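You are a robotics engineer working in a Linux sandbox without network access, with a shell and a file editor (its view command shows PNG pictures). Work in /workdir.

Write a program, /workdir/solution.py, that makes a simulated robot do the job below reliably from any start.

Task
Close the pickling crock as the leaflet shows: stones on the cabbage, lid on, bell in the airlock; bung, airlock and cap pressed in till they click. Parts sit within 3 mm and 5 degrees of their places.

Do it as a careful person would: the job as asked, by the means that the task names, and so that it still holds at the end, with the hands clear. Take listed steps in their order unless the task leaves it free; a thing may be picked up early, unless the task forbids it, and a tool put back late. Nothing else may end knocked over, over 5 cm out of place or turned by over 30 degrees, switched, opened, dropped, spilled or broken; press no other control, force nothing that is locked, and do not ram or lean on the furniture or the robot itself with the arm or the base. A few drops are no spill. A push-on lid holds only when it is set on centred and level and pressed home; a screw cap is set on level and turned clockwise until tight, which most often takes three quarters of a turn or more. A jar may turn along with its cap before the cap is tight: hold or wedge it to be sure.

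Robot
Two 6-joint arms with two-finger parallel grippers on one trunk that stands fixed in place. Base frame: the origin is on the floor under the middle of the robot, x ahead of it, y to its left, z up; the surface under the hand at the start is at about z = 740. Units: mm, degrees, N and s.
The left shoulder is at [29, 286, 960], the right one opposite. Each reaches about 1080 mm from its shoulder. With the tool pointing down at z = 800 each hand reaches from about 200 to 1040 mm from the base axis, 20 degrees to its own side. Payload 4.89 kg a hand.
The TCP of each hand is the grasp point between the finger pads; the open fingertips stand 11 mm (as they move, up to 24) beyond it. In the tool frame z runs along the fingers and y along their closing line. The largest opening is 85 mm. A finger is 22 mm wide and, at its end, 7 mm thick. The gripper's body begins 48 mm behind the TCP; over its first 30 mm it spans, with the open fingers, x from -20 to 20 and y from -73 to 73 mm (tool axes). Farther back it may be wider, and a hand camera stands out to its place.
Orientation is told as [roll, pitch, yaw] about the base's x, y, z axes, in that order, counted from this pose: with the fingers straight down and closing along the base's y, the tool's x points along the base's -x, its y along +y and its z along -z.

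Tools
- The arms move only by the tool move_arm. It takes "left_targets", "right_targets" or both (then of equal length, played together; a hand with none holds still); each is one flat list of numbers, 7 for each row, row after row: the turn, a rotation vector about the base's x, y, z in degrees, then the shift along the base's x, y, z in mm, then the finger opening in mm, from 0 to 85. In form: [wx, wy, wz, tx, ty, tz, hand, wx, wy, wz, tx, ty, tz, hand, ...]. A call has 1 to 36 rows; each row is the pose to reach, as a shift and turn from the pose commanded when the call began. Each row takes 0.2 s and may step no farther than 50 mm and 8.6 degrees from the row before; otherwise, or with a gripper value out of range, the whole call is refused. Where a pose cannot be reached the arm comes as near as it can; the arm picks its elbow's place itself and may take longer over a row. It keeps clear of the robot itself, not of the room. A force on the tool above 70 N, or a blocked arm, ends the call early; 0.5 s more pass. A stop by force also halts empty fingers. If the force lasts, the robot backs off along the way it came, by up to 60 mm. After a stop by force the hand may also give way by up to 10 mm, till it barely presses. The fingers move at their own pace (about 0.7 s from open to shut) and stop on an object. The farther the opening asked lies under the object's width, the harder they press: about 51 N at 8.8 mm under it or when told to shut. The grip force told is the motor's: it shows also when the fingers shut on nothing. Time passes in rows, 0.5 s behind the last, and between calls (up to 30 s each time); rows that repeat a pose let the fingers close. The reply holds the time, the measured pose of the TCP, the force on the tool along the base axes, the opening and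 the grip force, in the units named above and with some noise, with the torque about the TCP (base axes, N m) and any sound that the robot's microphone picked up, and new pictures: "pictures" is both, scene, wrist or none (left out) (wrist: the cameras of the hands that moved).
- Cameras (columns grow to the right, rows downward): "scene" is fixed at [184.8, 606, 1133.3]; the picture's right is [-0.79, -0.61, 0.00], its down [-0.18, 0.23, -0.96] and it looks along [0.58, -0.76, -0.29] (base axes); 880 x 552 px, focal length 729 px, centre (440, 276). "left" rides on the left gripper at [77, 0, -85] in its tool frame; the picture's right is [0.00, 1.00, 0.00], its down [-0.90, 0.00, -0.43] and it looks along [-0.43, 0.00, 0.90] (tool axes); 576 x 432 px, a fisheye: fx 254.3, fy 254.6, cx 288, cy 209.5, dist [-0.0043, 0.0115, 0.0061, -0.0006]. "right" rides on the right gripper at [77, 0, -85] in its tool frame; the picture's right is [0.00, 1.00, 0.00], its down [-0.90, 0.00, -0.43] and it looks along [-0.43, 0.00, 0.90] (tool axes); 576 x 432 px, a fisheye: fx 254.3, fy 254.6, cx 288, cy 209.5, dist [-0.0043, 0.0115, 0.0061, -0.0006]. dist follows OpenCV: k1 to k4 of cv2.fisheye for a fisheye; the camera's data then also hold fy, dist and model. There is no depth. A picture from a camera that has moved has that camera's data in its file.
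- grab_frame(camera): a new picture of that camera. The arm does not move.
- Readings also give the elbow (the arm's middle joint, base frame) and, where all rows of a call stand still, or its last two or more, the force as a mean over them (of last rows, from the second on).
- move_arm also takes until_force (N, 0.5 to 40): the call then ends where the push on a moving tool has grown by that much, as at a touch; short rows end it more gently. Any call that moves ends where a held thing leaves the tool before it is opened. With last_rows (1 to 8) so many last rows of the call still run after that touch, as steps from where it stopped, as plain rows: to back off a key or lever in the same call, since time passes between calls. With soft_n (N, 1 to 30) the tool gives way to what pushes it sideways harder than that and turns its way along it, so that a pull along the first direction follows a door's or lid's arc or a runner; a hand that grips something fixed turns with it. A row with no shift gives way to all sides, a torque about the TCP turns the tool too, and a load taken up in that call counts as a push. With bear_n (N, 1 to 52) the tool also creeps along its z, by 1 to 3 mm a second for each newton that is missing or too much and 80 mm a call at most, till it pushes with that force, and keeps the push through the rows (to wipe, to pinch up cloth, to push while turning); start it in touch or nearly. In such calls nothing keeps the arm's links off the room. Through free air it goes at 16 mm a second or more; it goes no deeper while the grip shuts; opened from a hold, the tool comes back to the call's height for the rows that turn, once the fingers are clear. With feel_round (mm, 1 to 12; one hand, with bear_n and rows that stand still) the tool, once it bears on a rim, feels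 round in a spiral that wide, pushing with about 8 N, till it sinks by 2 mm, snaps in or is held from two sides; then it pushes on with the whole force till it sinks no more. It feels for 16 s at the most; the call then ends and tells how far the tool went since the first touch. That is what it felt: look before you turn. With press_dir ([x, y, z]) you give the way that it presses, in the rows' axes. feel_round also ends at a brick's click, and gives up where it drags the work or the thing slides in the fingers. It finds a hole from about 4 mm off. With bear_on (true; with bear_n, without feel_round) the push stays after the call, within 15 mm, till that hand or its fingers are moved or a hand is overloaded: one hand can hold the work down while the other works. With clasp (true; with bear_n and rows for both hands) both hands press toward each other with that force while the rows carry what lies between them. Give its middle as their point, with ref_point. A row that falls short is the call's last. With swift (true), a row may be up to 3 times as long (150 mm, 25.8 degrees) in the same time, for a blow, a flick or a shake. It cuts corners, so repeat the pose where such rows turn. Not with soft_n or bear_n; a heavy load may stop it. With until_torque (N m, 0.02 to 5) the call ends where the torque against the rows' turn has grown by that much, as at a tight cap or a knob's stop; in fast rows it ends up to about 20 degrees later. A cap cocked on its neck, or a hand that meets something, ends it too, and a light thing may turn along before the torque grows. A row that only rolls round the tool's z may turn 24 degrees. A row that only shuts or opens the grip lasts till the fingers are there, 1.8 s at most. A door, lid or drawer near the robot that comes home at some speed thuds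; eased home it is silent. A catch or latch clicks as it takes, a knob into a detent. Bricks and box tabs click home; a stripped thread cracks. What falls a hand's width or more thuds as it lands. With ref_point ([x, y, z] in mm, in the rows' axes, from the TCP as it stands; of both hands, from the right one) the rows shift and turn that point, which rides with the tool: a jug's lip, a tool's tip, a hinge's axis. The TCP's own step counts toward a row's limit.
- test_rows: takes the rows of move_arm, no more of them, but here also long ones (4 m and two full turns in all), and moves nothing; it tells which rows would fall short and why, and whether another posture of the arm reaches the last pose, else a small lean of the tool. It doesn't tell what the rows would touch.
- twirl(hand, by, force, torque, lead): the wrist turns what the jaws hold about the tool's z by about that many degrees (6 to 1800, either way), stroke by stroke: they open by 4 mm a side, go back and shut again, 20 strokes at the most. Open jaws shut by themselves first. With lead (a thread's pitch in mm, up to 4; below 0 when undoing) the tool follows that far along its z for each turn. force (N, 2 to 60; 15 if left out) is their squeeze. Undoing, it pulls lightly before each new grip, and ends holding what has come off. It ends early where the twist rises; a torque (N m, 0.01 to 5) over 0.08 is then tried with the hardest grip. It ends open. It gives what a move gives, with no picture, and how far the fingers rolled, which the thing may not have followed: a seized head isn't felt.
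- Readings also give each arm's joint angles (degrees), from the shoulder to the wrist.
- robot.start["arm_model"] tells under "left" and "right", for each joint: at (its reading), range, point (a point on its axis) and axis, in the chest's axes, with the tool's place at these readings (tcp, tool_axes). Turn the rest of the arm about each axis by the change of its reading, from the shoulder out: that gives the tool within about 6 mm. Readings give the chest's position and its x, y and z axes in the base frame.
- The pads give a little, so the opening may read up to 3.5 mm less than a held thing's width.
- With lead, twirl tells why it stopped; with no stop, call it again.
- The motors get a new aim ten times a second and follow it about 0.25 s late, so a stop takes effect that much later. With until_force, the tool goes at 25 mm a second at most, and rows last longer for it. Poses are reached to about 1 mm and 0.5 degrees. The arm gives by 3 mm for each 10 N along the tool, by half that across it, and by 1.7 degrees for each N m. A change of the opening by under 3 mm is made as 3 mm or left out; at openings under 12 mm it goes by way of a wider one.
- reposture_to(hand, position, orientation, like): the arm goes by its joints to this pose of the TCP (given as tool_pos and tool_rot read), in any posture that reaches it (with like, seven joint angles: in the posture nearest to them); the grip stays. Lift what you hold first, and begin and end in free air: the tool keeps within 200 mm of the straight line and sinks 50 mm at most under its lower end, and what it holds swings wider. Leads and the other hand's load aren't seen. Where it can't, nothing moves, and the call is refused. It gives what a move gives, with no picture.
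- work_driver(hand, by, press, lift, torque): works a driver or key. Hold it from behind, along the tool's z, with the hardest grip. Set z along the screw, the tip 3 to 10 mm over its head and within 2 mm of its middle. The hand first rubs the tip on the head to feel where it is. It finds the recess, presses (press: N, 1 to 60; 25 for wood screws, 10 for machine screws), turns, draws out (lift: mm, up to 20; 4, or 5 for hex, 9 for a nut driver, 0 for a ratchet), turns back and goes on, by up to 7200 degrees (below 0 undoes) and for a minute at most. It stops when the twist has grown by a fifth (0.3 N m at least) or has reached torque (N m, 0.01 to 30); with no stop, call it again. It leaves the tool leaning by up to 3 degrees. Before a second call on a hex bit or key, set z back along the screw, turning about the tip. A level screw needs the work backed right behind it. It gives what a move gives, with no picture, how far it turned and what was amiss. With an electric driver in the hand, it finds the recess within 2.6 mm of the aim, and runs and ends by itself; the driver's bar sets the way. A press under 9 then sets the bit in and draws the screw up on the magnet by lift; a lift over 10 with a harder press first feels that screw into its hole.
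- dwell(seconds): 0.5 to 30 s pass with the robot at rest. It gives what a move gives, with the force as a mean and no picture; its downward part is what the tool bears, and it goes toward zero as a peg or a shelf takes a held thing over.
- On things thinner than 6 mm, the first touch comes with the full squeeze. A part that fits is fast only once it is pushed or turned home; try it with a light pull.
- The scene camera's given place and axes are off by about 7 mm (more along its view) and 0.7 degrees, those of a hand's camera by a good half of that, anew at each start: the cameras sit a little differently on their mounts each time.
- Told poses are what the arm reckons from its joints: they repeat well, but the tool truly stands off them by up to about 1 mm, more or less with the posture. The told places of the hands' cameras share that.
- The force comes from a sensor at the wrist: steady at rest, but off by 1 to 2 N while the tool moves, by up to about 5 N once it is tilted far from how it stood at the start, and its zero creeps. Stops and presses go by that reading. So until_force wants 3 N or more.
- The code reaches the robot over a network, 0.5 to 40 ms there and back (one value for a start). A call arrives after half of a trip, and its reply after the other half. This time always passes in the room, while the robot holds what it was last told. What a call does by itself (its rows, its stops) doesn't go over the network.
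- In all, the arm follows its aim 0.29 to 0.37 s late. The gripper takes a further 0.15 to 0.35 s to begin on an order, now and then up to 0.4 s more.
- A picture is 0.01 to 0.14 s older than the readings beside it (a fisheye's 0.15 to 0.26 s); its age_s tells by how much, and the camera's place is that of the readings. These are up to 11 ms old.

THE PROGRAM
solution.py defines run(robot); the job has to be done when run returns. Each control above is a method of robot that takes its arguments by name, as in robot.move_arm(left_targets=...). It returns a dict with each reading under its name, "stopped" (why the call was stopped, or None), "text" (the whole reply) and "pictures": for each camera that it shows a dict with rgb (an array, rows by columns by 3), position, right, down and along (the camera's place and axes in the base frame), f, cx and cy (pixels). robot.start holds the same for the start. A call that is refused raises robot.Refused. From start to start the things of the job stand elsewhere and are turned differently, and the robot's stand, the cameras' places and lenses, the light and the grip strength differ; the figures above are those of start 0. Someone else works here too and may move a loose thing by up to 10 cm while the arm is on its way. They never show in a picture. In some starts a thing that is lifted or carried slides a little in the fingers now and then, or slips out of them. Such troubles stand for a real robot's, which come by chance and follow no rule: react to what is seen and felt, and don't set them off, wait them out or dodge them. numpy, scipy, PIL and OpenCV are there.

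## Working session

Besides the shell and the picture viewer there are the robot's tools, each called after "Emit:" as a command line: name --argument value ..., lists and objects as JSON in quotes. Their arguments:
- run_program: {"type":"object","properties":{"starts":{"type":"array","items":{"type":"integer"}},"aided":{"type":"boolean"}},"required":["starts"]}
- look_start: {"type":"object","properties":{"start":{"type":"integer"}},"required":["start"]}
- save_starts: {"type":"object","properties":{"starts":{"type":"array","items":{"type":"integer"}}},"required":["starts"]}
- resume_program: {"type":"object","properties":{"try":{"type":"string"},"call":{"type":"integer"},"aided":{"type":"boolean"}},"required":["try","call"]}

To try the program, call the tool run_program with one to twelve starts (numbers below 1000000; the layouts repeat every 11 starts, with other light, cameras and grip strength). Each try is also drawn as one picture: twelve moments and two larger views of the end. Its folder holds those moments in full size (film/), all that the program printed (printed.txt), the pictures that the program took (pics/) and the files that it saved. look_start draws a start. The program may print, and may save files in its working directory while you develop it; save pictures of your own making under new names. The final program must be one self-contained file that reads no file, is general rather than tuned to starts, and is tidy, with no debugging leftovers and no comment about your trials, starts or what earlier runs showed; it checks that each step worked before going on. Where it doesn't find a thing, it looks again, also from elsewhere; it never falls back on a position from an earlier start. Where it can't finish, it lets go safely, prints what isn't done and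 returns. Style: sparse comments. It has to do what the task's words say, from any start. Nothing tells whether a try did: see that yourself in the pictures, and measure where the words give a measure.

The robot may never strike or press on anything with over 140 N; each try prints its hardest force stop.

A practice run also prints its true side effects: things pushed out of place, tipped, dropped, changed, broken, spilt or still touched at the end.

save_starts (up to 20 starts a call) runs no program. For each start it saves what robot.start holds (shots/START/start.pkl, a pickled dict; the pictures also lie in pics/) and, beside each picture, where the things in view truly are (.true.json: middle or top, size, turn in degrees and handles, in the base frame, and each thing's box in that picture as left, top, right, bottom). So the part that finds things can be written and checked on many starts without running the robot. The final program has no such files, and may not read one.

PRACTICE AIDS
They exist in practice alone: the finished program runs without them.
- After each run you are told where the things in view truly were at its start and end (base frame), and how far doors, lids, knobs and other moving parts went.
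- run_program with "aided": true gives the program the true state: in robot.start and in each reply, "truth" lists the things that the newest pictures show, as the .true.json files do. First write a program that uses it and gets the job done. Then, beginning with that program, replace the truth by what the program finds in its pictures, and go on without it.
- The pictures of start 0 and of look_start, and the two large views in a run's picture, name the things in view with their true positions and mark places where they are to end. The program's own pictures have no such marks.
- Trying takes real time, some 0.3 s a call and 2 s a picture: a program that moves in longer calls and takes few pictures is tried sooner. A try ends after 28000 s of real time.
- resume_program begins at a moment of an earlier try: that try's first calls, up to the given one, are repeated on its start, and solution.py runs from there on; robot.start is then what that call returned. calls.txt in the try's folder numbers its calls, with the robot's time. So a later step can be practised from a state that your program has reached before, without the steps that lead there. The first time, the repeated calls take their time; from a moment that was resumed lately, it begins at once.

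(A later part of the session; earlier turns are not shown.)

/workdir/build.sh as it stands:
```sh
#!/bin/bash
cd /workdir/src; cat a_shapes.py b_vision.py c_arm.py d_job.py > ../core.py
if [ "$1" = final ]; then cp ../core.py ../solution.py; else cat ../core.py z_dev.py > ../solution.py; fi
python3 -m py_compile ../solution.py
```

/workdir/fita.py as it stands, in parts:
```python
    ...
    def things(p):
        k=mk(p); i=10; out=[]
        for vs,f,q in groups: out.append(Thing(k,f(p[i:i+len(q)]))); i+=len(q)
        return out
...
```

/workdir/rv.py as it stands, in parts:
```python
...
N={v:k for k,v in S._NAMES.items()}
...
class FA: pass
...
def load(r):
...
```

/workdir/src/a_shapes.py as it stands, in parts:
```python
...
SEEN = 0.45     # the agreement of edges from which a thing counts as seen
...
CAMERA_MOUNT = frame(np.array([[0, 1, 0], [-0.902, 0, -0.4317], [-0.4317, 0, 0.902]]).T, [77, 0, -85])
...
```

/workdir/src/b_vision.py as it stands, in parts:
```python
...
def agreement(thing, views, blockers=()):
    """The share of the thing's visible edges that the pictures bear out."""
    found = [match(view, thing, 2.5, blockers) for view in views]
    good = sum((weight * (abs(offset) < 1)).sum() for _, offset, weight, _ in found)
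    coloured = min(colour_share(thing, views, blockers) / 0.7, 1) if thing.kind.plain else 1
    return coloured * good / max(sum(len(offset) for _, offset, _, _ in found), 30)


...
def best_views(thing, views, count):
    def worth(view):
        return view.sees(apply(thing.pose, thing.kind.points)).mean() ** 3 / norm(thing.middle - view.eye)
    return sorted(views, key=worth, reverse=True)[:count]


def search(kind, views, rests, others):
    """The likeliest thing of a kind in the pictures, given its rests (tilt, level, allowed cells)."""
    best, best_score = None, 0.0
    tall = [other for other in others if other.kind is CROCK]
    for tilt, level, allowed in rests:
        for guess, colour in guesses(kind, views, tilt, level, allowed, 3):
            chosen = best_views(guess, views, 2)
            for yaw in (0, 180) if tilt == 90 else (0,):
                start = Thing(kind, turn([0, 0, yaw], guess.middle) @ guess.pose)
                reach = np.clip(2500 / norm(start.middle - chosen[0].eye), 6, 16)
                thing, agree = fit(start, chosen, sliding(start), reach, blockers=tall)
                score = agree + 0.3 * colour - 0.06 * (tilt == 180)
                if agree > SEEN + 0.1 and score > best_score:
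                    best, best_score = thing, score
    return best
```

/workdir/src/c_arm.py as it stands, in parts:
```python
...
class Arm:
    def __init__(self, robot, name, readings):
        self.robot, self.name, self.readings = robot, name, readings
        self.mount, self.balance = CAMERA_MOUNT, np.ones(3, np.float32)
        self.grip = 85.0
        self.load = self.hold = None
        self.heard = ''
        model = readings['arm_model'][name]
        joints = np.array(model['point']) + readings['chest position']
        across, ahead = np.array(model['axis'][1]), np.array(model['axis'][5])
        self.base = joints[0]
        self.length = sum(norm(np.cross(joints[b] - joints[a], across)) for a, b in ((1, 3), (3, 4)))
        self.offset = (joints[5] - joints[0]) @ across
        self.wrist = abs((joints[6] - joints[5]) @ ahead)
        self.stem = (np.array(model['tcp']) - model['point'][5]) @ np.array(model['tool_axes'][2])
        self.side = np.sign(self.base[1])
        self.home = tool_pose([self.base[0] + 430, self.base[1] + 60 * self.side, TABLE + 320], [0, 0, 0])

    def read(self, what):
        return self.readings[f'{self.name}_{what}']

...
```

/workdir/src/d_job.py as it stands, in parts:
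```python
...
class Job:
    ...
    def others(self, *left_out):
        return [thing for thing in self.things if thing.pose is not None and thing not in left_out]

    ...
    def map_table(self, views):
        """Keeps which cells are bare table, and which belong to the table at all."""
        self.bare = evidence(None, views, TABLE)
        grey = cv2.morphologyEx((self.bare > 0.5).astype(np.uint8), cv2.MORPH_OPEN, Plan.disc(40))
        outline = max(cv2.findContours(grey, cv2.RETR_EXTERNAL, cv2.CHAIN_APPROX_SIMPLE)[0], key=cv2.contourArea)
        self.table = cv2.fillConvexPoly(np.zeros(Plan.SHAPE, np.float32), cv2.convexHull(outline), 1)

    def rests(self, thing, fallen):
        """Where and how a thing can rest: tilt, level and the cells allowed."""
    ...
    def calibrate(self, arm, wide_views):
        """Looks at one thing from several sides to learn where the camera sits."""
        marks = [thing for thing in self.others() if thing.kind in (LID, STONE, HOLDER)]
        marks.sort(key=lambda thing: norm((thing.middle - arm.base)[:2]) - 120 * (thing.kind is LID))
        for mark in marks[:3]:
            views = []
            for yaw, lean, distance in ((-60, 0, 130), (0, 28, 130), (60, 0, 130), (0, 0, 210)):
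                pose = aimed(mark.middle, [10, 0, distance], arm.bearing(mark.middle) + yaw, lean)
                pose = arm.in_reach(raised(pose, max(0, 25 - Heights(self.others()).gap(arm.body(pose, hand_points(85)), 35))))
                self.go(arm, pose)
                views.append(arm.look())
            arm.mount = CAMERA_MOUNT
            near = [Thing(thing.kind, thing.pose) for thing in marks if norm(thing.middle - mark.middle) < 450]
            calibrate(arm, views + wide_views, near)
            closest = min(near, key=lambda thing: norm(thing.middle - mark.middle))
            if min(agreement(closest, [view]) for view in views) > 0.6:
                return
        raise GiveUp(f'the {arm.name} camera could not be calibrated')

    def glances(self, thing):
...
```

```bash
cd /workdir; sed -n 330,620p src/d_job.py
```

```text
        return spots

    def plan(self, thing):
        """The next move: straight into the crock, or else to a handier place on the table."""
        kind = thing.kind
        around, over = self.heights_for(thing)
        seats = [(seat, 0) for seat in self.seats(thing)]
        if kind is BELL:
            seats = [(raised(seat, 18), 0) for seat, _ in seats]
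        rise = kind.entry - (seats[0][0][2, 3] - TABLE) + 22
        picks = pickups(thing, self.arms, around)
        direct = cheapest(picks, seats, over, rise) if kind is not BELL or thing.tilt < 45 else None
        if direct and direct.cost < 6:
            return direct
        tilt = 90 if kind is AIRLOCK and thing.tilt > 45 else 0
        stops = []
        for spot in self.spots(thing, around):
            onward = None
            for yaw in range(0, 360, 30):
                stop = Thing(kind, resting(kind, tilt, spot, yaw))
                if not (onward and kind.round and tilt == 0):
                    onward = cheapest(pickups(stop, self.arms, around), seats, over, rise)
                if onward:
                    stops.append((stop.pose, onward.cost + 3))
        relay = cheapest(picks, stops, around, 50)
        if relay and (not direct or relay.cost < direct.cost):
            relay.final = False
            return relay
        if not direct:
            raise GiveUp(f'no way to take the {kind.name} as it lies')
        return direct

    # ------------------------------------------------------------ handling

    def pick(self, thing, move):
        arm, kind = move.arm, thing.kind
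        arm.grip = move.opening

        def grasp():
            return thing.pose @ inv(move.hold)
        rise = hover_rise(thing, grasp(), move.opening)
        self.go(arm, raised(grasp(), rise))
        if not self.refresh(thing, arm.look(), 14):
            raise Retry(f'the {kind.name} is not where it was')
        if norm((grasp() - arm.tool)[:2, 3]) > 2.5 or norm(turn_between(arm.tool, grasp())) > 2:
            arm.straight(raised(grasp(), rise))
        if arm.straight(grasp(), 4.5, until_force=6):
            raise Retry(f'the fingers met something on the way to the {kind.name}')
        if not self.refresh(thing, arm.look()):
            raise Retry(f'the {kind.name} is not between the fingers')
        if norm((grasp() - arm.tool)[:3, 3]) > 1.2 or norm(turn_between(arm.tool, grasp())) > 1.5:
            arm.straight(grasp(), 3, until_force=6)
        arm.set_grip(0)
        if arm.opening < 6:
            raise Retry(f'the fingers missed the {kind.name}')
        hold = inv(arm.tool) @ thing.pose
        hold[1, 3] = move.hold[1, 3]
        hold[:3, :3] = (turn(turn_between(move.hold, hold) * [0, 1, 0]) @ move.hold)[:3, :3]
        arm.load, arm.hold = thing, hold

    def check_hold(self, arm, view):
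        """Measures how the load sits in the fingers."""
        thing, axes = arm.load, arm.tool[:3, :3]
        if arm.opening < 6:
            raise Retry(f'the {thing.kind.name} has slipped out')
        pads = apply(arm.tool, [0, 0, fingertip(arm.opening) - 6])
        steady, agree = fit(thing, [view], [1, 0.5, 0.25, 0.15, 0.25, 0.15], 5, axes, pads)
        slides = [(0, 0)] + [(drop, pitch) for drop in (0, 6, 12) for pitch in (-30, -15, 0, 15, 30)] * int(agree < 0.6)
        starts = [Thing(thing.kind, raised(turn(axes[:, 1] * pitch, pads) @ thing.pose, -drop)) for drop, pitch in slides]
        slid, slid_agree = max((fit(start, [view], [5, 0.5, 5, 0.3, 4, 0.3], 16, axes, pads) for start in starts),
                               key=lambda each: each[1])
        if max(agree, slid_agree) < SEEN:
            raise Retry(f'the {thing.kind.name} does not show between the fingers')
        thing.pose = slid.pose if slid_agree > agree + 0.1 else steady.pose
        arm.hold = inv(arm.tool) @ thing.pose

    def let_go(self, arm, play=14):
        arm.set_grip((arm.load.kind.width if arm.opening < 6 else arm.opening) + play)
        arm.load = None

    def set_down(self, thing, move):
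        arm = move.arm
        self.go(arm, raised(move.goal, 25) @ inv(arm.hold))
        self.check_hold(arm, arm.look())
        arm.straight(raised(move.goal, 9) @ inv(arm.hold), 8)
        arm.lower(16, 3.5, slow=11)
        self.let_go(arm)
        arm.straight(raised(arm.tool, hover_rise(thing, arm.tool, arm.opening)))
        thing.pose = raised(thing.pose, TABLE - thing.foot)
        if not self.refresh(thing, arm.look(), 14):
            raise Retry(f'the {thing.kind.name} did not stay where it was put')

    def seat_near(self, thing, pose):
        """The seat that is turned most like a pose."""
        seats = self.seats(thing)
        if len(seats) == 1:
            return seats[0]
        return frame((turn(swing(pose[:3, 2], UP)) @ pose)[:3, :3], seats[0][:3, 3])

    def fit_in(self, thing, move):
        """Brings the load over its seat, lowers it in and lets go."""
        arm, kind = move.arm, thing.kind
        hover = kind.entry - kind.seat + 7

        def above(height):
            return raised(self.seat_near(thing, move.goal), height) @ inv(arm.hold)
        if kind is LID:
            self.look_past_lid(arm, above(hover + 15))
        self.go(arm, above(hover))
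        for aside in ((0, 0), (1.3, 0), (-1.3, 0), (0, 1.3), (0, -1.3), (2.6, 0), (-2.6, 0)):
            for _ in range(3):
                view = arm.look()
                self.check_hold(arm, view)
                if kind is not LID and not self.refresh_base(view):
                    raise Retry('the crock is not where it was')
                goal = shift((spin(tool_angles(arm.tool)[2]) @ [*aside, 0, 0])[:3]) @ above(hover)
                error = (goal @ arm.hold - thing.pose)[:2, 3]
                if norm(error) < 1.5 and norm(turn_between(arm.tool, goal)) < 1:
                    break
                arm.straight(goal, 8)
                error = (goal @ arm.hold - thing.pose)[:2, 3]
            if self.lower_in(arm, thing, error):
                return
            arm.straight(above(hover), 8)
        raise Retry(f'the {kind.name} does not go in')

    def look_past_lid(self, arm, over):
        """The lid hides what is under it, so it is seen from the side that the crock hasn't moved."""
        sides = [over @ shift([0, side, 0]) for side in (-190, 190)]
        sides.sort(key=lambda pose: norm((pose - arm.tool)[:3, 3]) + 500 * (arm.posture(pose) is None))
        for pose in sides:
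            self.go(arm, arm.in_reach(pose))
            view = arm.look()
            self.check_hold(arm, view)
            if self.refresh_base(view, ignore=2.5):
                return
        raise Retry('the crock is not where it was')

    def lower_in(self, arm, thing, aside):
        """Lowers the load onto its seat; False where it stands on the rim."""
        kind = thing.kind
        depth = thing.pose[2, 3] - TABLE - kind.seat
        if kind is BELL:
            depth = apply(arm.tool, hand_points(arm.opening))[:, 2].min() - TABLE - kind.entry - 2
            if arm.lower(depth, 3, aside, slow=3) and thing.pose[2, 3] > TABLE + kind.seat + 26:
                return False
            self.let_go(arm, 6)
            return True
        arm.lower(depth + 4, 4, aside, slow=min(depth + 4, 10))
        if arm.opening < 6:
            raise Retry(f'the {kind.name} slipped out')
        if thing.pose[2, 3] - TABLE - kind.seat > 4.5:
            return False
        if kind.clicks:
            thing.clicked = self.press(arm, 32)
        self.let_go(arm)
        return True

    @staticmethod
    def press(arm, most):
        """Pushes down in steps, giving way sideways, till a click or a force; then eases off."""
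        arm.heard = ''
        arm.nudge([0, 0, 0])
        rest, start = arm.force, arm.tool[2, 3]
        clicked, pushed = False, np.zeros(3)
        while not clicked and (arm.force - rest)[2] < most and start - arm.tool[2, 3] < 6 and pushed[2] > -45:
            step = np.r_[np.clip(0.15 * (arm.force - rest)[:2], -0.6, 0.6), -3.0]
            pushed += step
            stopped = arm.nudge(step)
            clicked = 'snap' in arm.heard or 'click' in arm.heard
            if stopped:
                break
        for _ in range(4):
            if (arm.force - rest)[2] < 3:
                break
            arm.nudge([0, 0, 0.5 * (arm.force - rest)[2]])
        return clicked

    def push_home(self, thing):
        """Presses a part in from above with the fingertips."""
        opening = {BUNG: 13, AIRLOCK: 27, CAP: 24}[thing.kind]
        top = np.r_[self.base().pose[:2, 3], TABLE + thing.kind.seat + thing.kind.height + 12]
        options = []
        for arm in self.arms:
            for lean in (0, 12, 24, 36):
                tool = aimed(top, [PAD_HALF * (lean > 0), 0, fingertip(opening)], arm.bearing(top), lean)
                if arm.posture(raised(tool, 20)):
                    options.append((arm.posture(tool)[0] + lean / 12, arm, tool))
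        _, arm, tool = min(options, key=lambda option: option[0])
        arm.grip = opening
        self.go(arm, tool)
        if not arm.lower(17, 4, slow=12):
            raise Retry(f'the {thing.kind.name} is not on its seat')
        thing.clicked = self.press(arm, 52)
        arm.straight(raised(arm.tool, 25))
        if not thing.clicked:
            raise Retry(f'the {thing.kind.name} did not click')

    def inspect(self, thing, arm):
        """Lifts the open hand off a thing and looks whether it sits in its place."""
        kind = thing.kind
        top = apply(self.seat_near(thing, thing.pose), [0, 0, max(kind.height, kind.entry - kind.seat)])
        arm.straight(raised(arm.tool, max(top[2] + 14 - apply(arm.tool, hand_points(arm.opening))[:, 2].min(), 0)))
        arm.grip = 85.0
        _, pitch, yaw = tool_angles(arm.tool)
        arm.straight(arm.in_reach(aimed(top, [35 * (kind is BELL), 0, 75], yaw, -pitch)), 35)
        view = arm.look()
        if kind is not LID:
            self.refresh_base(view)
        return self.seen_in_seat(thing, view) and self.sits_well(thing)

    def recover(self, thing):
        """Frees the hands after a step went wrong, and finds the crock and the thing again."""
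        for arm in self.arms:
            if arm.load and arm.opening > 6:
                self.put_back(arm)
            if arm.load or arm.grip == 0:
                arm.load = None
                arm.set_grip(thing.kind.width + 22)
        view = self.view_crock(self.nearest_arm(self.crock.middle))
        if thing is self.stones[1] and not self.seen_in_seat(self.stones[0], view):
            raise GiveUp('the first stone is no longer in its place')
        if not self.seen_in_seat(thing, view):
            self.relocate(thing)

    def put_back(self, arm):
        """Sets the load down on a bare part of the table."""
        thing = arm.load
        heights = Heights(self.others(thing))
        tilt = 90 if thing.kind is AIRLOCK else 0
        stops = [(resting(thing.kind, tilt, spot, yaw), 1) for spot in self.spots(thing, heights) for yaw in range(0, 360, 30)]
        move = cheapest([Move(0, arm, arm.hold, arm.opening + 14)], stops, heights, 50)
        try:
            if move:
                self.set_down(thing, move)
        except Retry:
            pass

    def place(self, thing):
        """Brings a thing into its seat, by way of the table if need be."""
        for _ in range(4):
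            move = self.plan(thing)
            if thing is self.lid and thing.foot < TABLE + 20:
                self.view_crock(move.arm)
                move = self.plan(thing)
            self.pick(thing, move)
            if move.final:
                self.fit_in(thing, move)
                if not self.inspect(thing, move.arm) and not thing.clicked:
                    raise Retry(f'the {thing.kind.name} is not in its place')
                return
            self.set_down(thing, move)
        raise Retry(f'the {thing.kind.name} could not be brought to hand')

    def install(self, thing):
        for attempt in range(10):
            try:
                if attempt:
                    self.recover(thing)
                if not self.sits_well(thing):
                    self.place(thing)
                if thing.kind.clicks and not thing.clicked:
                    self.push_home(thing)
                thing.done = True
                return
            except Retry as trouble:
                print(f'Trying again: {trouble}.')
        raise GiveUp(f'the {thing.kind.name} could not be fitted')

    def work(self):
        self.survey()
        for thing in self.steps:
            self.install(thing)

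    def withdraw(self):
        for arm in self.arms:
            if arm.load:
                self.put_back(arm)
            arm.load = None
            arm.travel(arm.home, Heights(self.others()))


def run(robot):
    job = Job(robot)
    try:
        job.work()
    except (GiveUp, Retry, robot.Refused) as reason:
        print(f'Stopped: {reason}.')
    job.withdraw()
    left = [thing.kind.name for thing in job.steps if not thing.done]
    print('Not done: ' + ', '.join(left) + '.' if left else 'The crock is closed.')
```

```bash
cd /workdir; cat rv.py cases.py ev.py replay.py t_plan.py
```

```text
"""load views from a rec.pkl"""
import pickle, re, sys, glob
import solution as S
from solution import *
N={v:k for k,v in S._NAMES.items()}
KINDS={k.name:k for k in (CROCK,HOLDER,STONE,LID,BUNG,AIRLOCK,BELL,CAP)}
class FA: pass
def folder(r): return glob.glob('runs/%03d_*'%r)[0] if isinstance(r,int) else r
def pics(d,e): return sorted([f for f in glob.glob(d+'/pics/*.'+e) if '/000_' not in f and 'true' not in f],key=lambda f:int(f.split('/')[-1].split('_')[0]))
def load(r):
    d=folder(r)
    import os,json
    if os.path.exists(d+'/rec.pkl'): start,log=pickle.load(open(d+'/rec.pkl','rb'))
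    else:
        start={}; log=[('x',{},{})]*500
        nums=[int(l.split()[0]) for l in open(d+'/calls.txt') if 'grab' in l]
        for n,f in zip(nums,pics(d,'json')):
            c=os.path.basename(f)[:-5].split('_')[1]
            p=json.load(open(f)); T=frame(np.array([p['right'],p['down'],p['along']]).T,p['position'])@inv(CAMERA_MOUNT)
            log[n-1]=('grab_frame',{'camera':c},{'pictures':{c:p},'left_tool_pos':0,c+'_tool_pos':T[:3,3],c+'_tool_rot':tool_angles(T),c+'_opening':85})
    txt=open(d+('/log.txt' if os.path.exists(d+'/log.txt') else '/printed.txt')).read()
    arms={}
    for n in ('left','right'):
        a=FA(); a.name=n; a.mount=CAMERA_MOUNT.copy(); a.balance=np.ones(3,np.float32)
        m=re.findall(r'calibrate %s \[(.*?)\] \[(.*?)\]'%n,txt)
        if m:
            t,w=[np.array(x.split(),float) for x in m[-1]]
            a.mount=frame((turn(w)@CAMERA_MOUNT)[:3,:3],CAMERA_MOUNT[:3,3]+t)
        arms[n]=a
    views={}; rd=start; files=iter(pics(d,'png'))
    for i,(name,kw,rep) in enumerate(log,1):
        if 'left_tool_pos' in rep: rd=rep
        if name=='grab_frame' and kw['camera'] in arms:
            a=arms[kw['camera']]; a.tool=tool_pose(rd[a.name+'_tool_pos'],rd[a.name+'_tool_rot']); a.opening=rd[a.name+'_opening']
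            p=dict(rep['pictures'][a.name]); p['rgb']=cv2.imread(next(files))[...,::-1].copy()
            v=View(a,p); v.rgb=p['rgb']; v.truth=rep.get('truth') or []; v.n=i; views[i]=v
    for a in arms.values():
        vs=[v for v in views.values() if v.arm is a][:3]
        if vs: c=table_colour(vs); a.balance=(c.mean()/c).astype(np.float32)
    return views,log,start
def true_things(v,name=None):
    out=[]
    for t in v.truth:
        if t['name'] not in N: continue
        k=KINDS[N[t['name']]]
        if name and k.name!=name: continue
        p=spin(t['yaw'])@turn([0,t['tilt'] if t['tilt']>10 else 0,0])@shift(-k.middle)
        c=np.array(t['centre'],float)
        if k is CROCK: c[2]=740+k.middle[2]-0
        out.append(Thing(k,shift(c)@p))
    return out
def draw(v,things=(),scale=2,box=None,reach=4,blockers=(),gain=1):
    im=cv2.resize(np.clip(v.rgb*float(gain),0,255).astype(np.uint8),None,fx=scale,fy=scale,interpolation=cv2.INTER_CUBIC)
    for th in things:
        pts,off,w,g=match(v,th,reach,blockers)
        for p,o,ww in zip(v.project(pts),off,w):
            col=(0,255,0) if ww>0.5 and abs(o)<1 else (255,255,0) if ww>0.5 else (255,0,0)
            cv2.circle(im,tuple(np.rint((p+0.5)*scale-0.5).astype(int).tolist()),1,col,-1)
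    if box: im=im[box[1]*scale:box[3]*scale,box[0]*scale:box[2]*scale]
    im=im.copy(); cv2.putText(im,str(v.n),(5,20),0,0.7,(0,255,255),2)
    return im
def sheet(ims,cols,path):
    h=max(i.shape[0] for i in ims); w=max(i.shape[1] for i in ims)
    rows=(len(ims)+cols-1)//cols; out=np.zeros((rows*h,cols*w,3),np.uint8)
    for k,i in enumerate(ims): out[k//cols*h:k//cols*h+i.shape[0],k%cols*w:k%cols*w+i.shape[1]]=i
    cv2.imwrite(path,out[...,::-1])
"""replays a run with its own solution.py and keeps the inputs of the vision steps"""
import sys, os, pickle, importlib.util, glob, io, contextlib, cv2, numpy as np
def pics(d,e): return sorted([f for f in glob.glob(d+'/pics/*.'+e) if '/000_' not in f and 'true' not in f],key=lambda f:int(f.split('/')[-1].split('_')[0]))
class Done(BaseException): pass
class Replay:
    class Refused(Exception): pass
    def __init__(s,d):
        s.start,s.log=pickle.load(open(d+'/rec.pkl','rb')); s.n=0; s.files=iter(pics(d,'png'))
    def __getattr__(s,name):
        def call(**kw):
            if s.n>=len(s.log): raise Done()
            nm,k,rep=s.log[s.n]; s.n+=1
            if nm!=name: print('diverged at',s.n,file=sys.stderr); raise Done()
            rep=dict(rep)
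            if rep.get('pictures'): rep['pictures']={c:dict(p,rgb=cv2.imread(next(s.files))[...,::-1].copy()) for c,p in rep['pictures'].items()}
            return rep
        return call
def cases(d):
    if os.path.exists(d+'/cases.pkl'): return pickle.load(open(d+'/cases.pkl','rb'))
    spec=importlib.util.spec_from_file_location('old',d+'/solution.py'); M=importlib.util.module_from_spec(spec); sys.modules['old']=M; spec.loader.exec_module(M)
    R=Replay(d); out=[]
    def wrap(name,get):
        f=getattr(M.Job,name)
        def g(self,*a,**k):
            c=dict(what=name,things=[(t.kind.name,None if t.pose is None else t.pose.copy(),t.done) for t in self.things],**get(self,*a,**k))
            r=f(self,*a,**k); c['n']=R.n; out.append(c); return r
        setattr(M.Job,name,g)
    def load(s,arm): return s.things.index(arm.load) if arm.load else None
    wrap('check_hold',lambda s,arm,*a,**k:dict(i=load(s,arm),load=load(s,arm)))
    wrap('refresh',lambda s,t,v,*a,**k:dict(kind=t.kind.name,pose=t.pose.copy(),i=s.things.index(t) if t in s.things else None,load=load(s,v.arm)))
    wrap('inspect',lambda s,t,arm,*a,**k:dict(i=s.things.index(t),load=None))
    try:
        with contextlib.redirect_stdout(io.StringIO()): M.run(R)
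    except Done: pass
    pickle.dump(out,open(d+'/cases.pkl','wb')); return out
if __name__=='__main__':
    for d in sys.argv[1:]: print(d,len(cases(d)))
from rv import *
from cases import cases
def each(pats):
    for d in sorted(sum([glob.glob('runs/'+p) for p in pats],[])):
        V,log,st=load(d)
        for c in cases(d):
            n=max(k for k in V if k<=c['n']); v=V[n]
            things=[Thing(KINDS[k],p,done=dn) for k,p,dn in c['things']]
            yield d[5:],n,v,c,things
def err(th,v):
    T=true_things(v,th.kind.name)
    if not T: return np.full(3,np.nan),np.nan
    t=min(v.truth,key=lambda t:norm(th.middle-t['centre'])+1e3*(N.get(t['name'])!=th.kind.name))
    return (th.middle-t['centre']).round(1), (round(wrap(heading(th.pose[:3,0])-t['yaw']),1) if th.kind is STONE else round(th.tilt-t['tilt'],1))
if __name__=='__main__':
  for d,n,v,c,things in each(sys.argv[2:]):
    if c['what']!=sys.argv[1]: continue
    crock=things[0]
    if c['what']=='check_hold':
        th=things[c['i']]; axes=v.tool[:3,:3]; centre=apply(v.tool,[0,0,fingertip(v.opening)-6])
        a,qa=fit(th,[v],[1,0.5,0.25,0.15,0.25,0.15],5,axes,centre); b,qb=fit(th,[v],[5,0.5,5,0.3,4,0.3],16,axes,centre)
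        print(d,n,th.kind.name,'prior',*err(th,v),'steady',*err(a,v),round(qa,2),'slid',*err(b,v),round(b.tilt,1),round(qb,2))
    if c['what']=='refresh':
        th=Thing(KINDS[c['kind']],c['pose']); bl=[things[c['load']]] if c['load'] is not None else []
        if th.kind is not CROCK: bl.append(crock)
        a,qa=fit(th,[v],sliding(th),10,blockers=bl)
        neg=[fit(Thing(th.kind,shift([x,y,0])@th.pose),[v],sliding(th),14,blockers=bl) for x,y in ((20,0),(-20,0),(0,20),(0,-20),(45,20),(-30,45))]
        print(d,n,th.kind.name,'z%d'%th.middle[2],*err(a,v),round(qa,2),'wrong:',[round(float(q),2) for f,q in neg if norm(f.middle-a.middle)>3])
    if c['what']=='inspect':
        th=things[c['i']]
        T=min(true_things(v,th.kind.name),key=lambda t:norm(t.middle[:2]-crock.middle[:2])+norm(t.middle[:2]-th.middle[:2]))
        a,qa=fit(T,[v],[3,3,0,0,0,3*(not th.kind.round)],6,blockers=[crock])
        print(d,n,th.kind.name,*err(a,v),round(qa,2))
"""runs the present solution.py against a recorded run, as far as they agree"""
import sys, solution, cases
R=cases.Replay(sys.argv[1])
if len(sys.argv)>2: R.log=R.log[:int(sys.argv[2])]
try: solution.run(R)
except cases.Done: pass
from solution import *
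import solution as S, pickle, json, time, sys
N={v:k for k,v in S._NAMES.items()}
def truth(s):
    out={}
    for k in range(s%11,80,11):
        for c in ['scene','left','right']:
            for t in json.load(open(f'shots/{k}/pics/000_{c}.true.json'))['things']: 
                if not any(u['name']==t['name'] and norm(np.array(u['centre'])-t['centre'])<10 for u in out.values()): out[len(out)]=t
    return list(out.values())
def setup(s):
    class R: start=pickle.load(open(f'shots/{s}/start.pkl','rb'))
    job=Job(R); T=truth(s)
    for th in job.things:
        t=[t for t in T if N.get(t['name'])==th.kind.name][0]; T.remove(t)
        th.pose=resting(th.kind,t['tilt'],t['centre'][:2]+[740],t['yaw'])
    P=Plan.points(0); job.bare=((P[...,0]>430)&(P[...,0]<1000)&(P[...,1]<400)&(P[...,1]>-750)).astype(np.float32)
    return job
if __name__=='__main__':
  for s in range(11):
    job=setup(s); print('start',s)
    for th in job.steps:
        for k in range(3):
            m=job.plan(th); th.pose=m.goal
            if m.final: th.pose=job.seat_near(th,m.goal); th.done=True; break
```

```bash
cd /workdir; cat > t_survey.py <<'EOF'
from rv import *
import time
def survey(d,cal):
    V,log,st=load(d)
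    class R: start=st
    job=Job(R); views=[V[k] for k in sorted(V)[:6]]
    if not cal:
        for v in views: v.arm.mount=CAMERA_MOUNT
    job.map_table(views)
    truth=[t for v in views for t in v.truth]
    if not truth:
        from t_plan import truth as tr
        truth=tr(int(d.split('start')[1]))
    out=[]
    for th in job.things[:9 if cal else 5]:
        f=search(th.kind,views,job.rests(th,False),job.others(th))
        if f:
            th.pose=f.pose; T=[t for t in truth if N.get(t['name'])==th.kind.name]
            e=min(norm((th.middle-t['centre'])[:2]) for t in T) if T else -1
            out.append('%s %.1f q%.2f'%(th.kind.name,e,agreement(th,best_views(th,views,2),[job.crock]*(th is not job.crock and job.crock.pose is not None))))
        else: out.append(th.kind.name.upper()+' MISS')
    print(d,cal,' | '.join(out))
if __name__=='__main__':
  for d in sorted(sum([glob.glob('runs/'+p) for p in sys.argv[1:]],[])):
    for cal in (0,1): survey(d,cal)
EOF
time python3 t_survey.py '010*' '011*'
```

```text
Traceback (most recent call last):
  File "/workdir/t_survey.py", line 25, in <module>
    for cal in (0,1): survey(d,cal)
                      ~~~~~~^^^^^^^
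  File "/workdir/t_survey.py", line 6, in survey
    job=Job(R); views=[V[k] for k in sorted(V)[:6]]
  File "/workdir/solution.py", line 879, in __init__
    self.arms = [Arm(robot, name, robot.start) for name in ('left', 'right')]
                 ~~~^^^^^^^^^^^^^^^^^^^^^^^^^^
  File "/workdir/solution.py", line 638, in __init__
    model = readings['arm_model'][name]
            ~~~~~~~~^^^^^^^^^^^^^
KeyError: 'arm_model'

real	0m1.895s
user	0m1.835s
sys	0m0.247s
```

```bash
cd /workdir; sed -i "s/    class R: start=st/    class R: start=pickle.load(open('shots\/0\/start.pkl','rb'))/" t_survey.py; time python3 t_survey.py '010*' '011*'
```

```text
runs/010_start0 0 crock 2.2 q0.84 | lid 3.6 q0.91 | stone 4.5 q0.92 | stone 4.6 q0.91 | holder 3.1 q0.96
runs/010_start0 1 crock 2.8 q0.84 | lid 2.4 q0.90 | stone 1.0 q0.94 | stone 2.1 q0.90 | holder 1.2 q0.99 | bung 1.7 q0.83 | airlock 3.1 q0.66 | bell 2.8 q1.00 | cap 0.9 q0.92
runs/011_start1 0 CROCK MISS | LID MISS | stone 0.8 q0.89 | stone 0.9 q0.71 | holder 2.3 q0.93
runs/011_start1 1 crock 0.8 q0.73 | lid 0.7 q0.88 | stone 0.9 q0.92 | stone 0.7 q0.87 | holder 0.4 q0.99 | bung 0.8 q0.88 | airlock 2.1 q0.68 | bell 0.8 q1.00 | cap 0.6 q0.95
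runs/011_start2 0 crock 1.3 q0.90 | lid 0.4 q0.89 | stone 1.3 q0.98 | stone 2.0 q0.84 | holder 1.9 q0.99
runs/011_start2 1 crock 1.8 q0.89 | lid 0.7 q0.90 | stone 1.2 q0.99 | stone 0.8 q0.84 | holder 0.6 q0.99 | bung 0.6 q0.87 | airlock 1.0 q0.60 | bell 0.3 q0.85 | cap 1.1 q0.96
runs/011_start3 0 crock 3.1 q0.58 | lid 5.4 q0.79 | stone 14.5 q0.83 | STONE MISS | holder 11.0 q0.97
runs/011_start3 1 crock 2.0 q0.89 | lid 1.8 q0.83 | stone 0.4 q0.90 | stone 1.7 q0.91 | holder 0.8 q0.91 | bung 0.7 q0.91 | airlock 0.2 q0.72 | bell 1.1 q1.00 | cap 2.6 q0.95
runs/011_start4 0 crock 5.7 q0.71 | lid 7.8 q0.82 | stone 4.4 q0.63 | stone 5.5 q0.59 | holder 6.3 q0.99
runs/011_start4 1 crock 0.4 q0.87 | lid 0.8 q0.87 | stone 1.2 q0.94 | stone 1.1 q0.89 | holder 0.8 q0.99 | bung 0.9 q0.87 | airlock 0.7 q0.67 | bell 0.6 q1.00 | cap 1.1 q0.94
real	0m51.607s
user	0m52.402s
sys	0m0.924s
```

```bash
cd /workdir; python3 - <<'EOF'
import re
p='src/b_vision.py'; s=open(p).read()
s=s.replace('''            chosen = best_views(guess, views, 2)
            for yaw in (0, 180) if tilt == 90 else (0,):''','''            chosen = best_views(guess, views, 2 if all(view.arm.calibrated for view in views) else 1)
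            for yaw in (0, 180) if tilt == 90 else (0,):''')
s=s.replace("if agree > SEEN + 0.1 and score > best_score:","if agree > SEEN + 0.05 and score > best_score:")
open(p,'w').write(s)
p='src/c_arm.py'; s=open(p).read()
s=s.replace('''        self.grip = 85.0
        self.load''','''        self.calibrated = False
        self.grip = 85.0
        self.load''')
open(p,'w').write(s)
p='src/d_job.py'; s=open(p).read()
s=s.replace('''            if min(agreement(closest, [view]) for view in views) > 0.6:
                return
''','''            if min(agreement(closest, [view]) for view in views) > 0.6:
                arm.calibrated = True
                return
''')
open(p,'w').write(s)
p='rv.py'; s=open(p).read()
s=s.replace("a=FA(); a.name=n;","a=FA(); a.calibrated=True; a.name=n;")
open(p,'w').write(s)
p='t_survey.py'; s=open(p).read()
s=s.replace("v.arm.mount=CAMERA_MOUNT","v.arm.mount=CAMERA_MOUNT; v.arm.calibrated=False")
open(p,'w').write(s)
EOF
./build.sh; time python3 t_survey.py '010*' '011*'
```

```text
runs/010_start0 0 crock 2.6 q0.84 | lid 3.4 q0.89 | stone 3.4 q0.92 | stone 3.7 q0.87 | holder 3.0 q0.91
runs/010_start0 1 crock 2.8 q0.84 | lid 2.4 q0.90 | stone 1.0 q0.94 | stone 2.1 q0.90 | holder 1.2 q0.99 | bung 1.7 q0.83 | airlock 3.1 q0.66 | bell 2.8 q1.00 | cap 0.9 q0.92
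runs/011_start1 0 crock 5.7 q0.47 | lid 9.8 q0.42 | stone 0.2 q0.65 | stone 0.8 q0.89 | holder 2.7 q0.85
runs/011_start1 1 crock 0.8 q0.73 | lid 0.7 q0.88 | stone 0.9 q0.92 | stone 0.7 q0.87 | holder 0.4 q0.99 | bung 0.8 q0.88 | airlock 2.1 q0.68 | bell 0.8 q1.00 | cap 0.6 q0.95
runs/011_start2 0 crock 0.7 q0.90 | lid 0.3 q0.89 | stone 1.8 q0.99 | stone 2.0 q0.86 | holder 2.1 q0.99
runs/011_start2 1 crock 1.8 q0.89 | lid 0.7 q0.90 | stone 1.2 q0.99 | stone 0.8 q0.84 | holder 0.6 q0.99 | bung 0.6 q0.87 | airlock 1.0 q0.60 | bell 0.3 q0.85 | cap 1.1 q0.96
runs/011_start3 0 crock 3.2 q0.58 | lid 5.9 q0.77 | stone 11.9 q0.51 | stone 12.5 q0.81 | holder 11.2 q0.93
runs/011_start3 1 crock 2.0 q0.89 | lid 1.8 q0.83 | stone 0.4 q0.90 | stone 1.7 q0.91 | holder 0.8 q0.91 | bung 0.7 q0.91 | airlock 0.2 q0.72 | bell 1.1 q1.00 | cap 2.6 q0.95
runs/011_start4 0 crock 5.3 q0.68 | lid 7.5 q0.79 | stone 6.7 q0.65 | STONE MISS | holder 6.5 q0.99
runs/011_start4 1 crock 0.4 q0.87 | lid 0.8 q0.87 | stone 1.2 q0.94 | stone 1.1 q0.89 | holder 0.8 q0.99 | bung 0.9 q0.87 | airlock 0.7 q0.67 | bell 0.6 q1.00 | cap 1.1 q0.94
real	0m50.006s
user	0m50.865s
sys	0m0.810s
```

Emit:
run_program --starts '[1,2,3,4,5,6,7,8,9,10]' --aided true

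```text
start 1: the program ran to its end; ended at 336 s after 225 calls; force stops 0; side effects: none; picture: runs/012_start1/film.png
truly, at the start (base frame, mm): pickling crock middle [545.0, -83.0, 797.0], turned -55.0 degrees; pickling stone middle [649.0, 189.0, 757.0], turned 100.0 degrees; pickling stone middle [863.0, -26.0, 757.0], turned 167.0 degrees; oak lid middle [804.0, -285.0, 759.0], turned 175.0 degrees; float bell middle [892.0, -118.0, 766.0], turned 81.0 degrees; bored bung middle [667.0, -320.0, 752.0], turned 177.0 degrees; airlock middle [878.0, 315.0, 758.0], turned 97.0 degrees; airlock cap middle [952.0, -449.0, 746.0], turned -131.0 degrees; airlock holder middle [790.0, 300.0, 754.0], turned -90.0 degrees
truly, at the end (base frame, mm): pickling crock middle [545.0, -83.0, 797.0], turned -55.0 degrees; oak lid middle [544.0, -82.0, 866.0], turned -154.0 degrees; float bell middle [892.0, -118.0, 766.0], turned 81.0 degrees; bored bung middle [667.0, -320.0, 752.0], turned 177.0 degrees; airlock middle [878.0, 315.0, 758.0], turned 97.0 degrees; airlock cap middle [952.0, -449.0, 746.0], turned -131.0 degrees
 38  70.8    !! stopped in row 6 (right hand): the held thing left the tool; the commanded pose is now the measured one []
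Trying again: the way was cut short: stopped in row 6 (right hand): the held thing left the tool; the commanded pose is now the measured one.
Trying again: the lid is not in its place.
Stopped: the crock was not found.
Not done: lid, bung, airlock, bell, cap.

start 2: the program ran to its end; ended at 314 s after 212 calls; force stops 0; side effects: none; picture: runs/012_start2/film.png
truly, at the start (base frame, mm): pickling crock middle [818.0, -131.0, 797.0], turned -4.0 degrees; pickling stone middle [766.0, 195.0, 757.0], turned 180.0 degrees; pickling stone middle [937.0, 267.0, 757.0], turned -86.0 degrees; oak lid middle [767.0, -402.0, 759.0], turned 90.0 degrees; float bell middle [502.0, -274.0, 766.0], turned -122.0 degrees; bored bung middle [558.0, -331.0, 752.0], turned -141.0 degrees; airlock middle [754.0, 63.0, 758.0], turned -90.0 degrees; airlock cap middle [674.0, -242.0, 746.0], turned 146.0 degrees; airlock holder middle [790.0, 300.0, 754.0], turned -90.0 degrees
truly, at the end (base frame, mm): pickling crock middle [818.0, -131.0, 797.0], turned -4.0 degrees; oak lid middle [817.0, -130.0, 866.0], turned 124.0 degrees; float bell middle [502.0, -274.0, 766.0], turned -122.0 degrees; bored bung middle [558.0, -331.0, 752.0], turned -141.0 degrees; airlock middle [754.0, 63.0, 758.0], turned -90.0 degrees; airlock cap middle [674.0, -242.0, 746.0], turned 146.0 degrees
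Trying again: the lid is not in its place.
Stopped: the crock was not found.
Not done: lid, bung, airlock, bell, cap.

start 3: the program ran to its end; ended at 287 s after 176 calls; force stops 0; side effects: none; picture: runs/012_start3/film.png
truly, at the start (base frame, mm): pickling crock middle [878.0, -140.0, 797.0], turned 97.0 degrees; pickling stone middle [582.0, -25.0, 757.0], turned 122.0 degrees; pickling stone middle [815.0, 50.0, 757.0], turned 16.0 degrees; oak lid middle [873.0, -377.0, 759.0], turned -68.0 degrees; float bell middle [689.0, -234.0, 766.0], turned 30.0 degrees; bored bung middle [717.0, -322.0, 752.0], turned -107.0 degrees; airlock middle [857.0, 175.0, 758.0], turned 1.0 degrees; airlock cap middle [978.0, -563.0, 746.0], turned 112.0 degrees; airlock holder middle [840.0, 250.0, 754.0], turned -90.0 degrees
truly, at the end (base frame, mm): pickling crock middle [878.0, -140.0, 797.0], turned 97.0 degrees; oak lid middle [879.0, -138.0, 866.0], turned -53.0 degrees; float bell middle [880.0, -140.0, 926.0], turned 46.0 degrees; bored bung middle [879.0, -138.0, 884.0], turned -99.0 degrees; airlock middle [879.0, -138.0, 916.0], turned 138.0 degrees; airlock cap middle [978.0, -563.0, 746.0], turned 112.0 degrees
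Trying again: the bell is not in its place.
Stopped: no way to take the bell as it lies.
Not done: bell, cap.

start 4: the program ran to its end; ended at 272 s after 167 calls; force stops 0; side effects: none; picture: runs/012_start4/film.png
truly, at the start (base frame, mm): pickling crock middle [837.0, -227.0, 797.0], turned -17.0 degrees; pickling stone middle [666.0, -34.0, 757.0], turned -14.0 degrees; pickling stone middle [904.0, -21.0, 757.0], turned 24.0 degrees; oak lid middle [669.0, -561.0, 759.0], turned 62.0 degrees; float bell middle [675.0, -392.0, 766.0], turned 154.0 degrees; bored bung middle [646.0, -297.0, 752.0], turned -145.0 degrees; airlock middle [707.0, 106.0, 758.0], turned 171.0 degrees; airlock cap middle [954.0, -425.0, 746.0], turned 136.0 degrees; airlock holder middle [840.0, 150.0, 754.0], turned -90.0 degrees
truly, at the end (base frame, mm): pickling crock middle [837.0, -227.0, 797.0], turned -17.0 degrees; pickling stone middle [836.0, -189.0, 825.0], turned 0.0 degrees; pickling stone middle [837.0, -265.0, 825.0], turned -180.0 degrees; oak lid middle [837.0, -225.0, 866.0], turned 92.0 degrees; float bell middle [837.0, -225.0, 926.0], turned 172.0 degrees; bored bung middle [837.0, -225.0, 884.0], turned -132.0 degrees; airlock middle [837.0, -225.0, 916.0], turned 180.0 degrees; airlock cap middle [837.0, -225.0, 956.0], turned 151.0 degrees
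The crock is closed.

start 5: the program ran to its end; ended at 303 s after 188 calls; force stops 0; side effects: none; picture: runs/012_start5/film.png
truly, at the start (base frame, mm): pickling crock middle [794.0, -172.0, 797.0], turned -90.0 degrees; pickling stone middle [696.0, 120.0, 757.0], turned 96.0 degrees; pickling stone middle [832.0, 42.0, 757.0], turned 125.0 degrees; oak lid middle [789.0, -406.0, 759.0], turned 60.0 degrees; float bell middle [626.0, -128.0, 766.0], turned 48.0 degrees; bored bung middle [602.0, -502.0, 752.0], turned -58.0 degrees; airlock middle [541.0, -135.0, 758.0], turned 34.0 degrees; airlock cap middle [892.0, -591.0, 746.0], turned 63.0 degrees; airlock holder middle [790.0, 200.0, 754.0], turned -90.0 degrees
truly, at the end (base frame, mm): pickling crock middle [794.0, -172.0, 797.0], turned -90.0 degrees; pickling stone middle [785.0, -136.0, 825.0], turned 15.0 degrees; pickling stone middle [804.0, -209.0, 825.0], turned -166.0 degrees; oak lid middle [794.0, -172.0, 866.0], turned 73.0 degrees; float bell middle [794.0, -172.0, 926.0], turned 44.0 degrees; bored bung middle [794.0, -172.0, 884.0], turned -30.0 degrees; airlock middle [794.0, -172.0, 916.0], turned 179.0 degrees; airlock cap middle [794.0, -172.0, 956.0], turned 85.0 degrees
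 64 117.5    !! stopped in row 6 (right hand): the held thing left the tool; the commanded pose is now the measured one []
Trying again: the way was cut short: stopped in row 6 (right hand): the held thing left the tool; the commanded pose is now the measured one.
Trying again: the airlock is not where it was.
The crock is closed.

start 6: the program ran to its end; ended at 304 s after 190 calls; force stops 0; side effects: none; picture: runs/012_start6/film.png
truly, at the start (base frame, mm): pickling crock middle [827.0, -86.0, 797.0], turned -177.0 degrees; pickling stone middle [589.0, 36.0, 757.0], turned -173.0 degrees; pickling stone middle [845.0, 112.0, 757.0], turned -152.0 degrees; oak lid middle [783.0, -323.0, 759.0], turned -65.0 degrees; float bell middle [695.0, -173.0, 766.0], turned -95.0 degrees; bored bung middle [695.0, -116.0, 752.0], turned -97.0 degrees; airlock middle [899.0, 240.0, 758.0], turned -38.0 degrees; airlock cap middle [662.0, -525.0, 746.0], turned -7.0 degrees; airlock holder middle [790.0, 250.0, 754.0], turned -90.0 degrees
truly, at the end (base frame, mm): pickling crock middle [827.0, -86.0, 797.0], turned -177.0 degrees; oak lid middle [825.0, -85.0, 866.0], turned -50.0 degrees; float bell middle [826.0, -85.0, 926.0], turned -79.0 degrees; bored bung middle [825.0, -85.0, 884.0], turned -169.0 degrees; airlock middle [825.0, -85.0, 916.0], turned 141.0 degrees; airlock cap middle [825.0, -85.0, 956.0], turned 37.0 degrees
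The crock is closed.

start 7: the program ran to its end; ended at 345 s after 230 calls; force stops 0; side effects: none; picture: runs/012_start7/film.png
truly, at the start (base frame, mm): pickling crock middle [840.0, -97.0, 797.0], turned 86.0 degrees; pickling stone middle [898.0, 95.0, 757.0], turned 162.0 degrees; pickling stone middle [704.0, 121.0, 757.0], turned -104.0 degrees; oak lid middle [837.0, -297.0, 759.0], turned -89.0 degrees; float bell middle [707.0, -431.0, 766.0], turned 62.0 degrees; bored bung middle [639.0, -16.0, 752.0], turned 155.0 degrees; airlock middle [805.0, 400.0, 758.0], turned 163.0 degrees; airlock cap middle [778.0, -558.0, 746.0], turned 1.0 degrees; airlock holder middle [788.0, 286.0, 754.0], turned -114.0 degrees
truly, at the end (base frame, mm): pickling crock middle [840.0, -97.0, 797.0], turned 86.0 degrees; oak lid middle [839.0, -95.0, 866.0], turned -74.0 degrees; float bell middle [707.0, -431.0, 766.0], turned 62.0 degrees; bored bung middle [639.0, -16.0, 752.0], turned 155.0 degrees; airlock middle [805.0, 400.0, 758.0], turned 163.0 degrees; airlock cap middle [778.0, -558.0, 746.0], turned 1.0 degrees
Trying again: the lid is not in its place.
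Stopped: the crock was not found.
Not done: lid, bung, airlock, bell, cap.

start 8: the program ran to its end; ended at 285 s after 170 calls; force stops 0; side effects: none; picture: runs/012_start8/film.png
truly, at the start (base frame, mm): pickling crock middle [856.0, -311.0, 797.0], turned 0.0 degrees; pickling stone middle [664.0, 122.0, 757.0], turned 116.0 degrees; pickling stone middle [868.0, -50.0, 757.0], turned 102.0 degrees; oak lid middle [551.0, -290.0, 759.0], turned 161.0 degrees; float bell middle [778.0, 66.0, 766.0], turned 56.0 degrees; bored bung middle [589.0, -133.0, 752.0], turned 26.0 degrees; airlock middle [646.0, 285.0, 758.0], turned 124.0 degrees; airlock cap middle [881.0, -466.0, 746.0], turned 116.0 degrees; airlock holder middle [790.0, 300.0, 754.0], turned -90.0 degrees
truly, at the end (base frame, mm): pickling crock middle [856.0, -311.0, 797.0], turned 0.0 degrees; oak lid middle [856.0, -311.0, 866.0], turned 161.0 degrees; float bell middle [857.0, -311.0, 926.0], turned 37.0 degrees; bored bung middle [856.0, -311.0, 884.0], turned 11.0 degrees; airlock middle [856.0, -311.0, 916.0], turned 127.0 degrees; airlock cap middle [856.0, -311.0, 956.0], turned 41.0 degrees
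The crock is closed.

start 9: the program ran to its end; ended at 339 s after 202 calls; force stops 0; side effects: none; picture: runs/012_start9/film.png
truly, at the start (base frame, mm): pickling crock middle [792.0, -235.0, 797.0], turned -90.0 degrees; pickling stone middle [586.0, -145.0, 757.0], turned 163.0 degrees; pickling stone middle [965.0, 115.0, 757.0], turned -60.0 degrees; oak lid middle [783.0, -435.0, 759.0], turned -89.0 degrees; float bell middle [891.0, -592.0, 766.0], turned -4.0 degrees; bored bung middle [639.0, -246.0, 752.0], turned -14.0 degrees; airlock middle [774.0, 22.0, 758.0], turned 74.0 degrees; airlock cap middle [761.0, -720.0, 746.0], turned 174.0 degrees; airlock holder middle [790.0, 150.0, 754.0], turned -90.0 degrees
truly, at the end (base frame, mm): pickling crock middle [792.0, -235.0, 797.0], turned -90.0 degrees; oak lid middle [792.0, -233.0, 866.0], turned -74.0 degrees; float bell middle [792.0, -231.0, 926.0], turned 30.0 degrees; bored bung middle [792.0, -233.0, 884.0], turned -13.0 degrees; airlock middle [792.0, -233.0, 916.0], turned 54.0 degrees; airlock cap middle [792.0, -233.0, 956.0], turned -140.0 degrees
Trying again: the airlock is not where it was.
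The crock is closed.

start 10: the program ran to its end; ended at 281 s after 165 calls; force stops 0; side effects: none; picture: runs/012_start10/film.png
truly, at the start (base frame, mm): pickling crock middle [822.0, -129.0, 797.0], turned -75.0 degrees; pickling stone middle [617.0, 87.0, 757.0], turned -98.0 degrees; pickling stone middle [758.0, 95.0, 757.0], turned -131.0 degrees; oak lid middle [895.0, -362.0, 759.0], turned 99.0 degrees; float bell middle [904.0, -527.0, 766.0], turned -11.0 degrees; bored bung middle [641.0, -101.0, 752.0], turned -60.0 degrees; airlock middle [886.0, 52.0, 758.0], turned 56.0 degrees; airlock cap middle [637.0, -395.0, 746.0], turned 173.0 degrees
truly, at the end (base frame, mm): pickling crock middle [822.0, -128.0, 797.0], turned -75.0 degrees; oak lid middle [821.0, -127.0, 866.0], turned 127.0 degrees; float bell middle [821.0, -128.0, 926.0], turned 19.0 degrees; bored bung middle [821.0, -127.0, 884.0], turned -58.0 degrees; airlock middle [821.0, -127.0, 916.0], turned -155.0 degrees; airlock cap middle [821.0, -127.0, 956.0], turned -156.0 degrees
The crock is closed.
```

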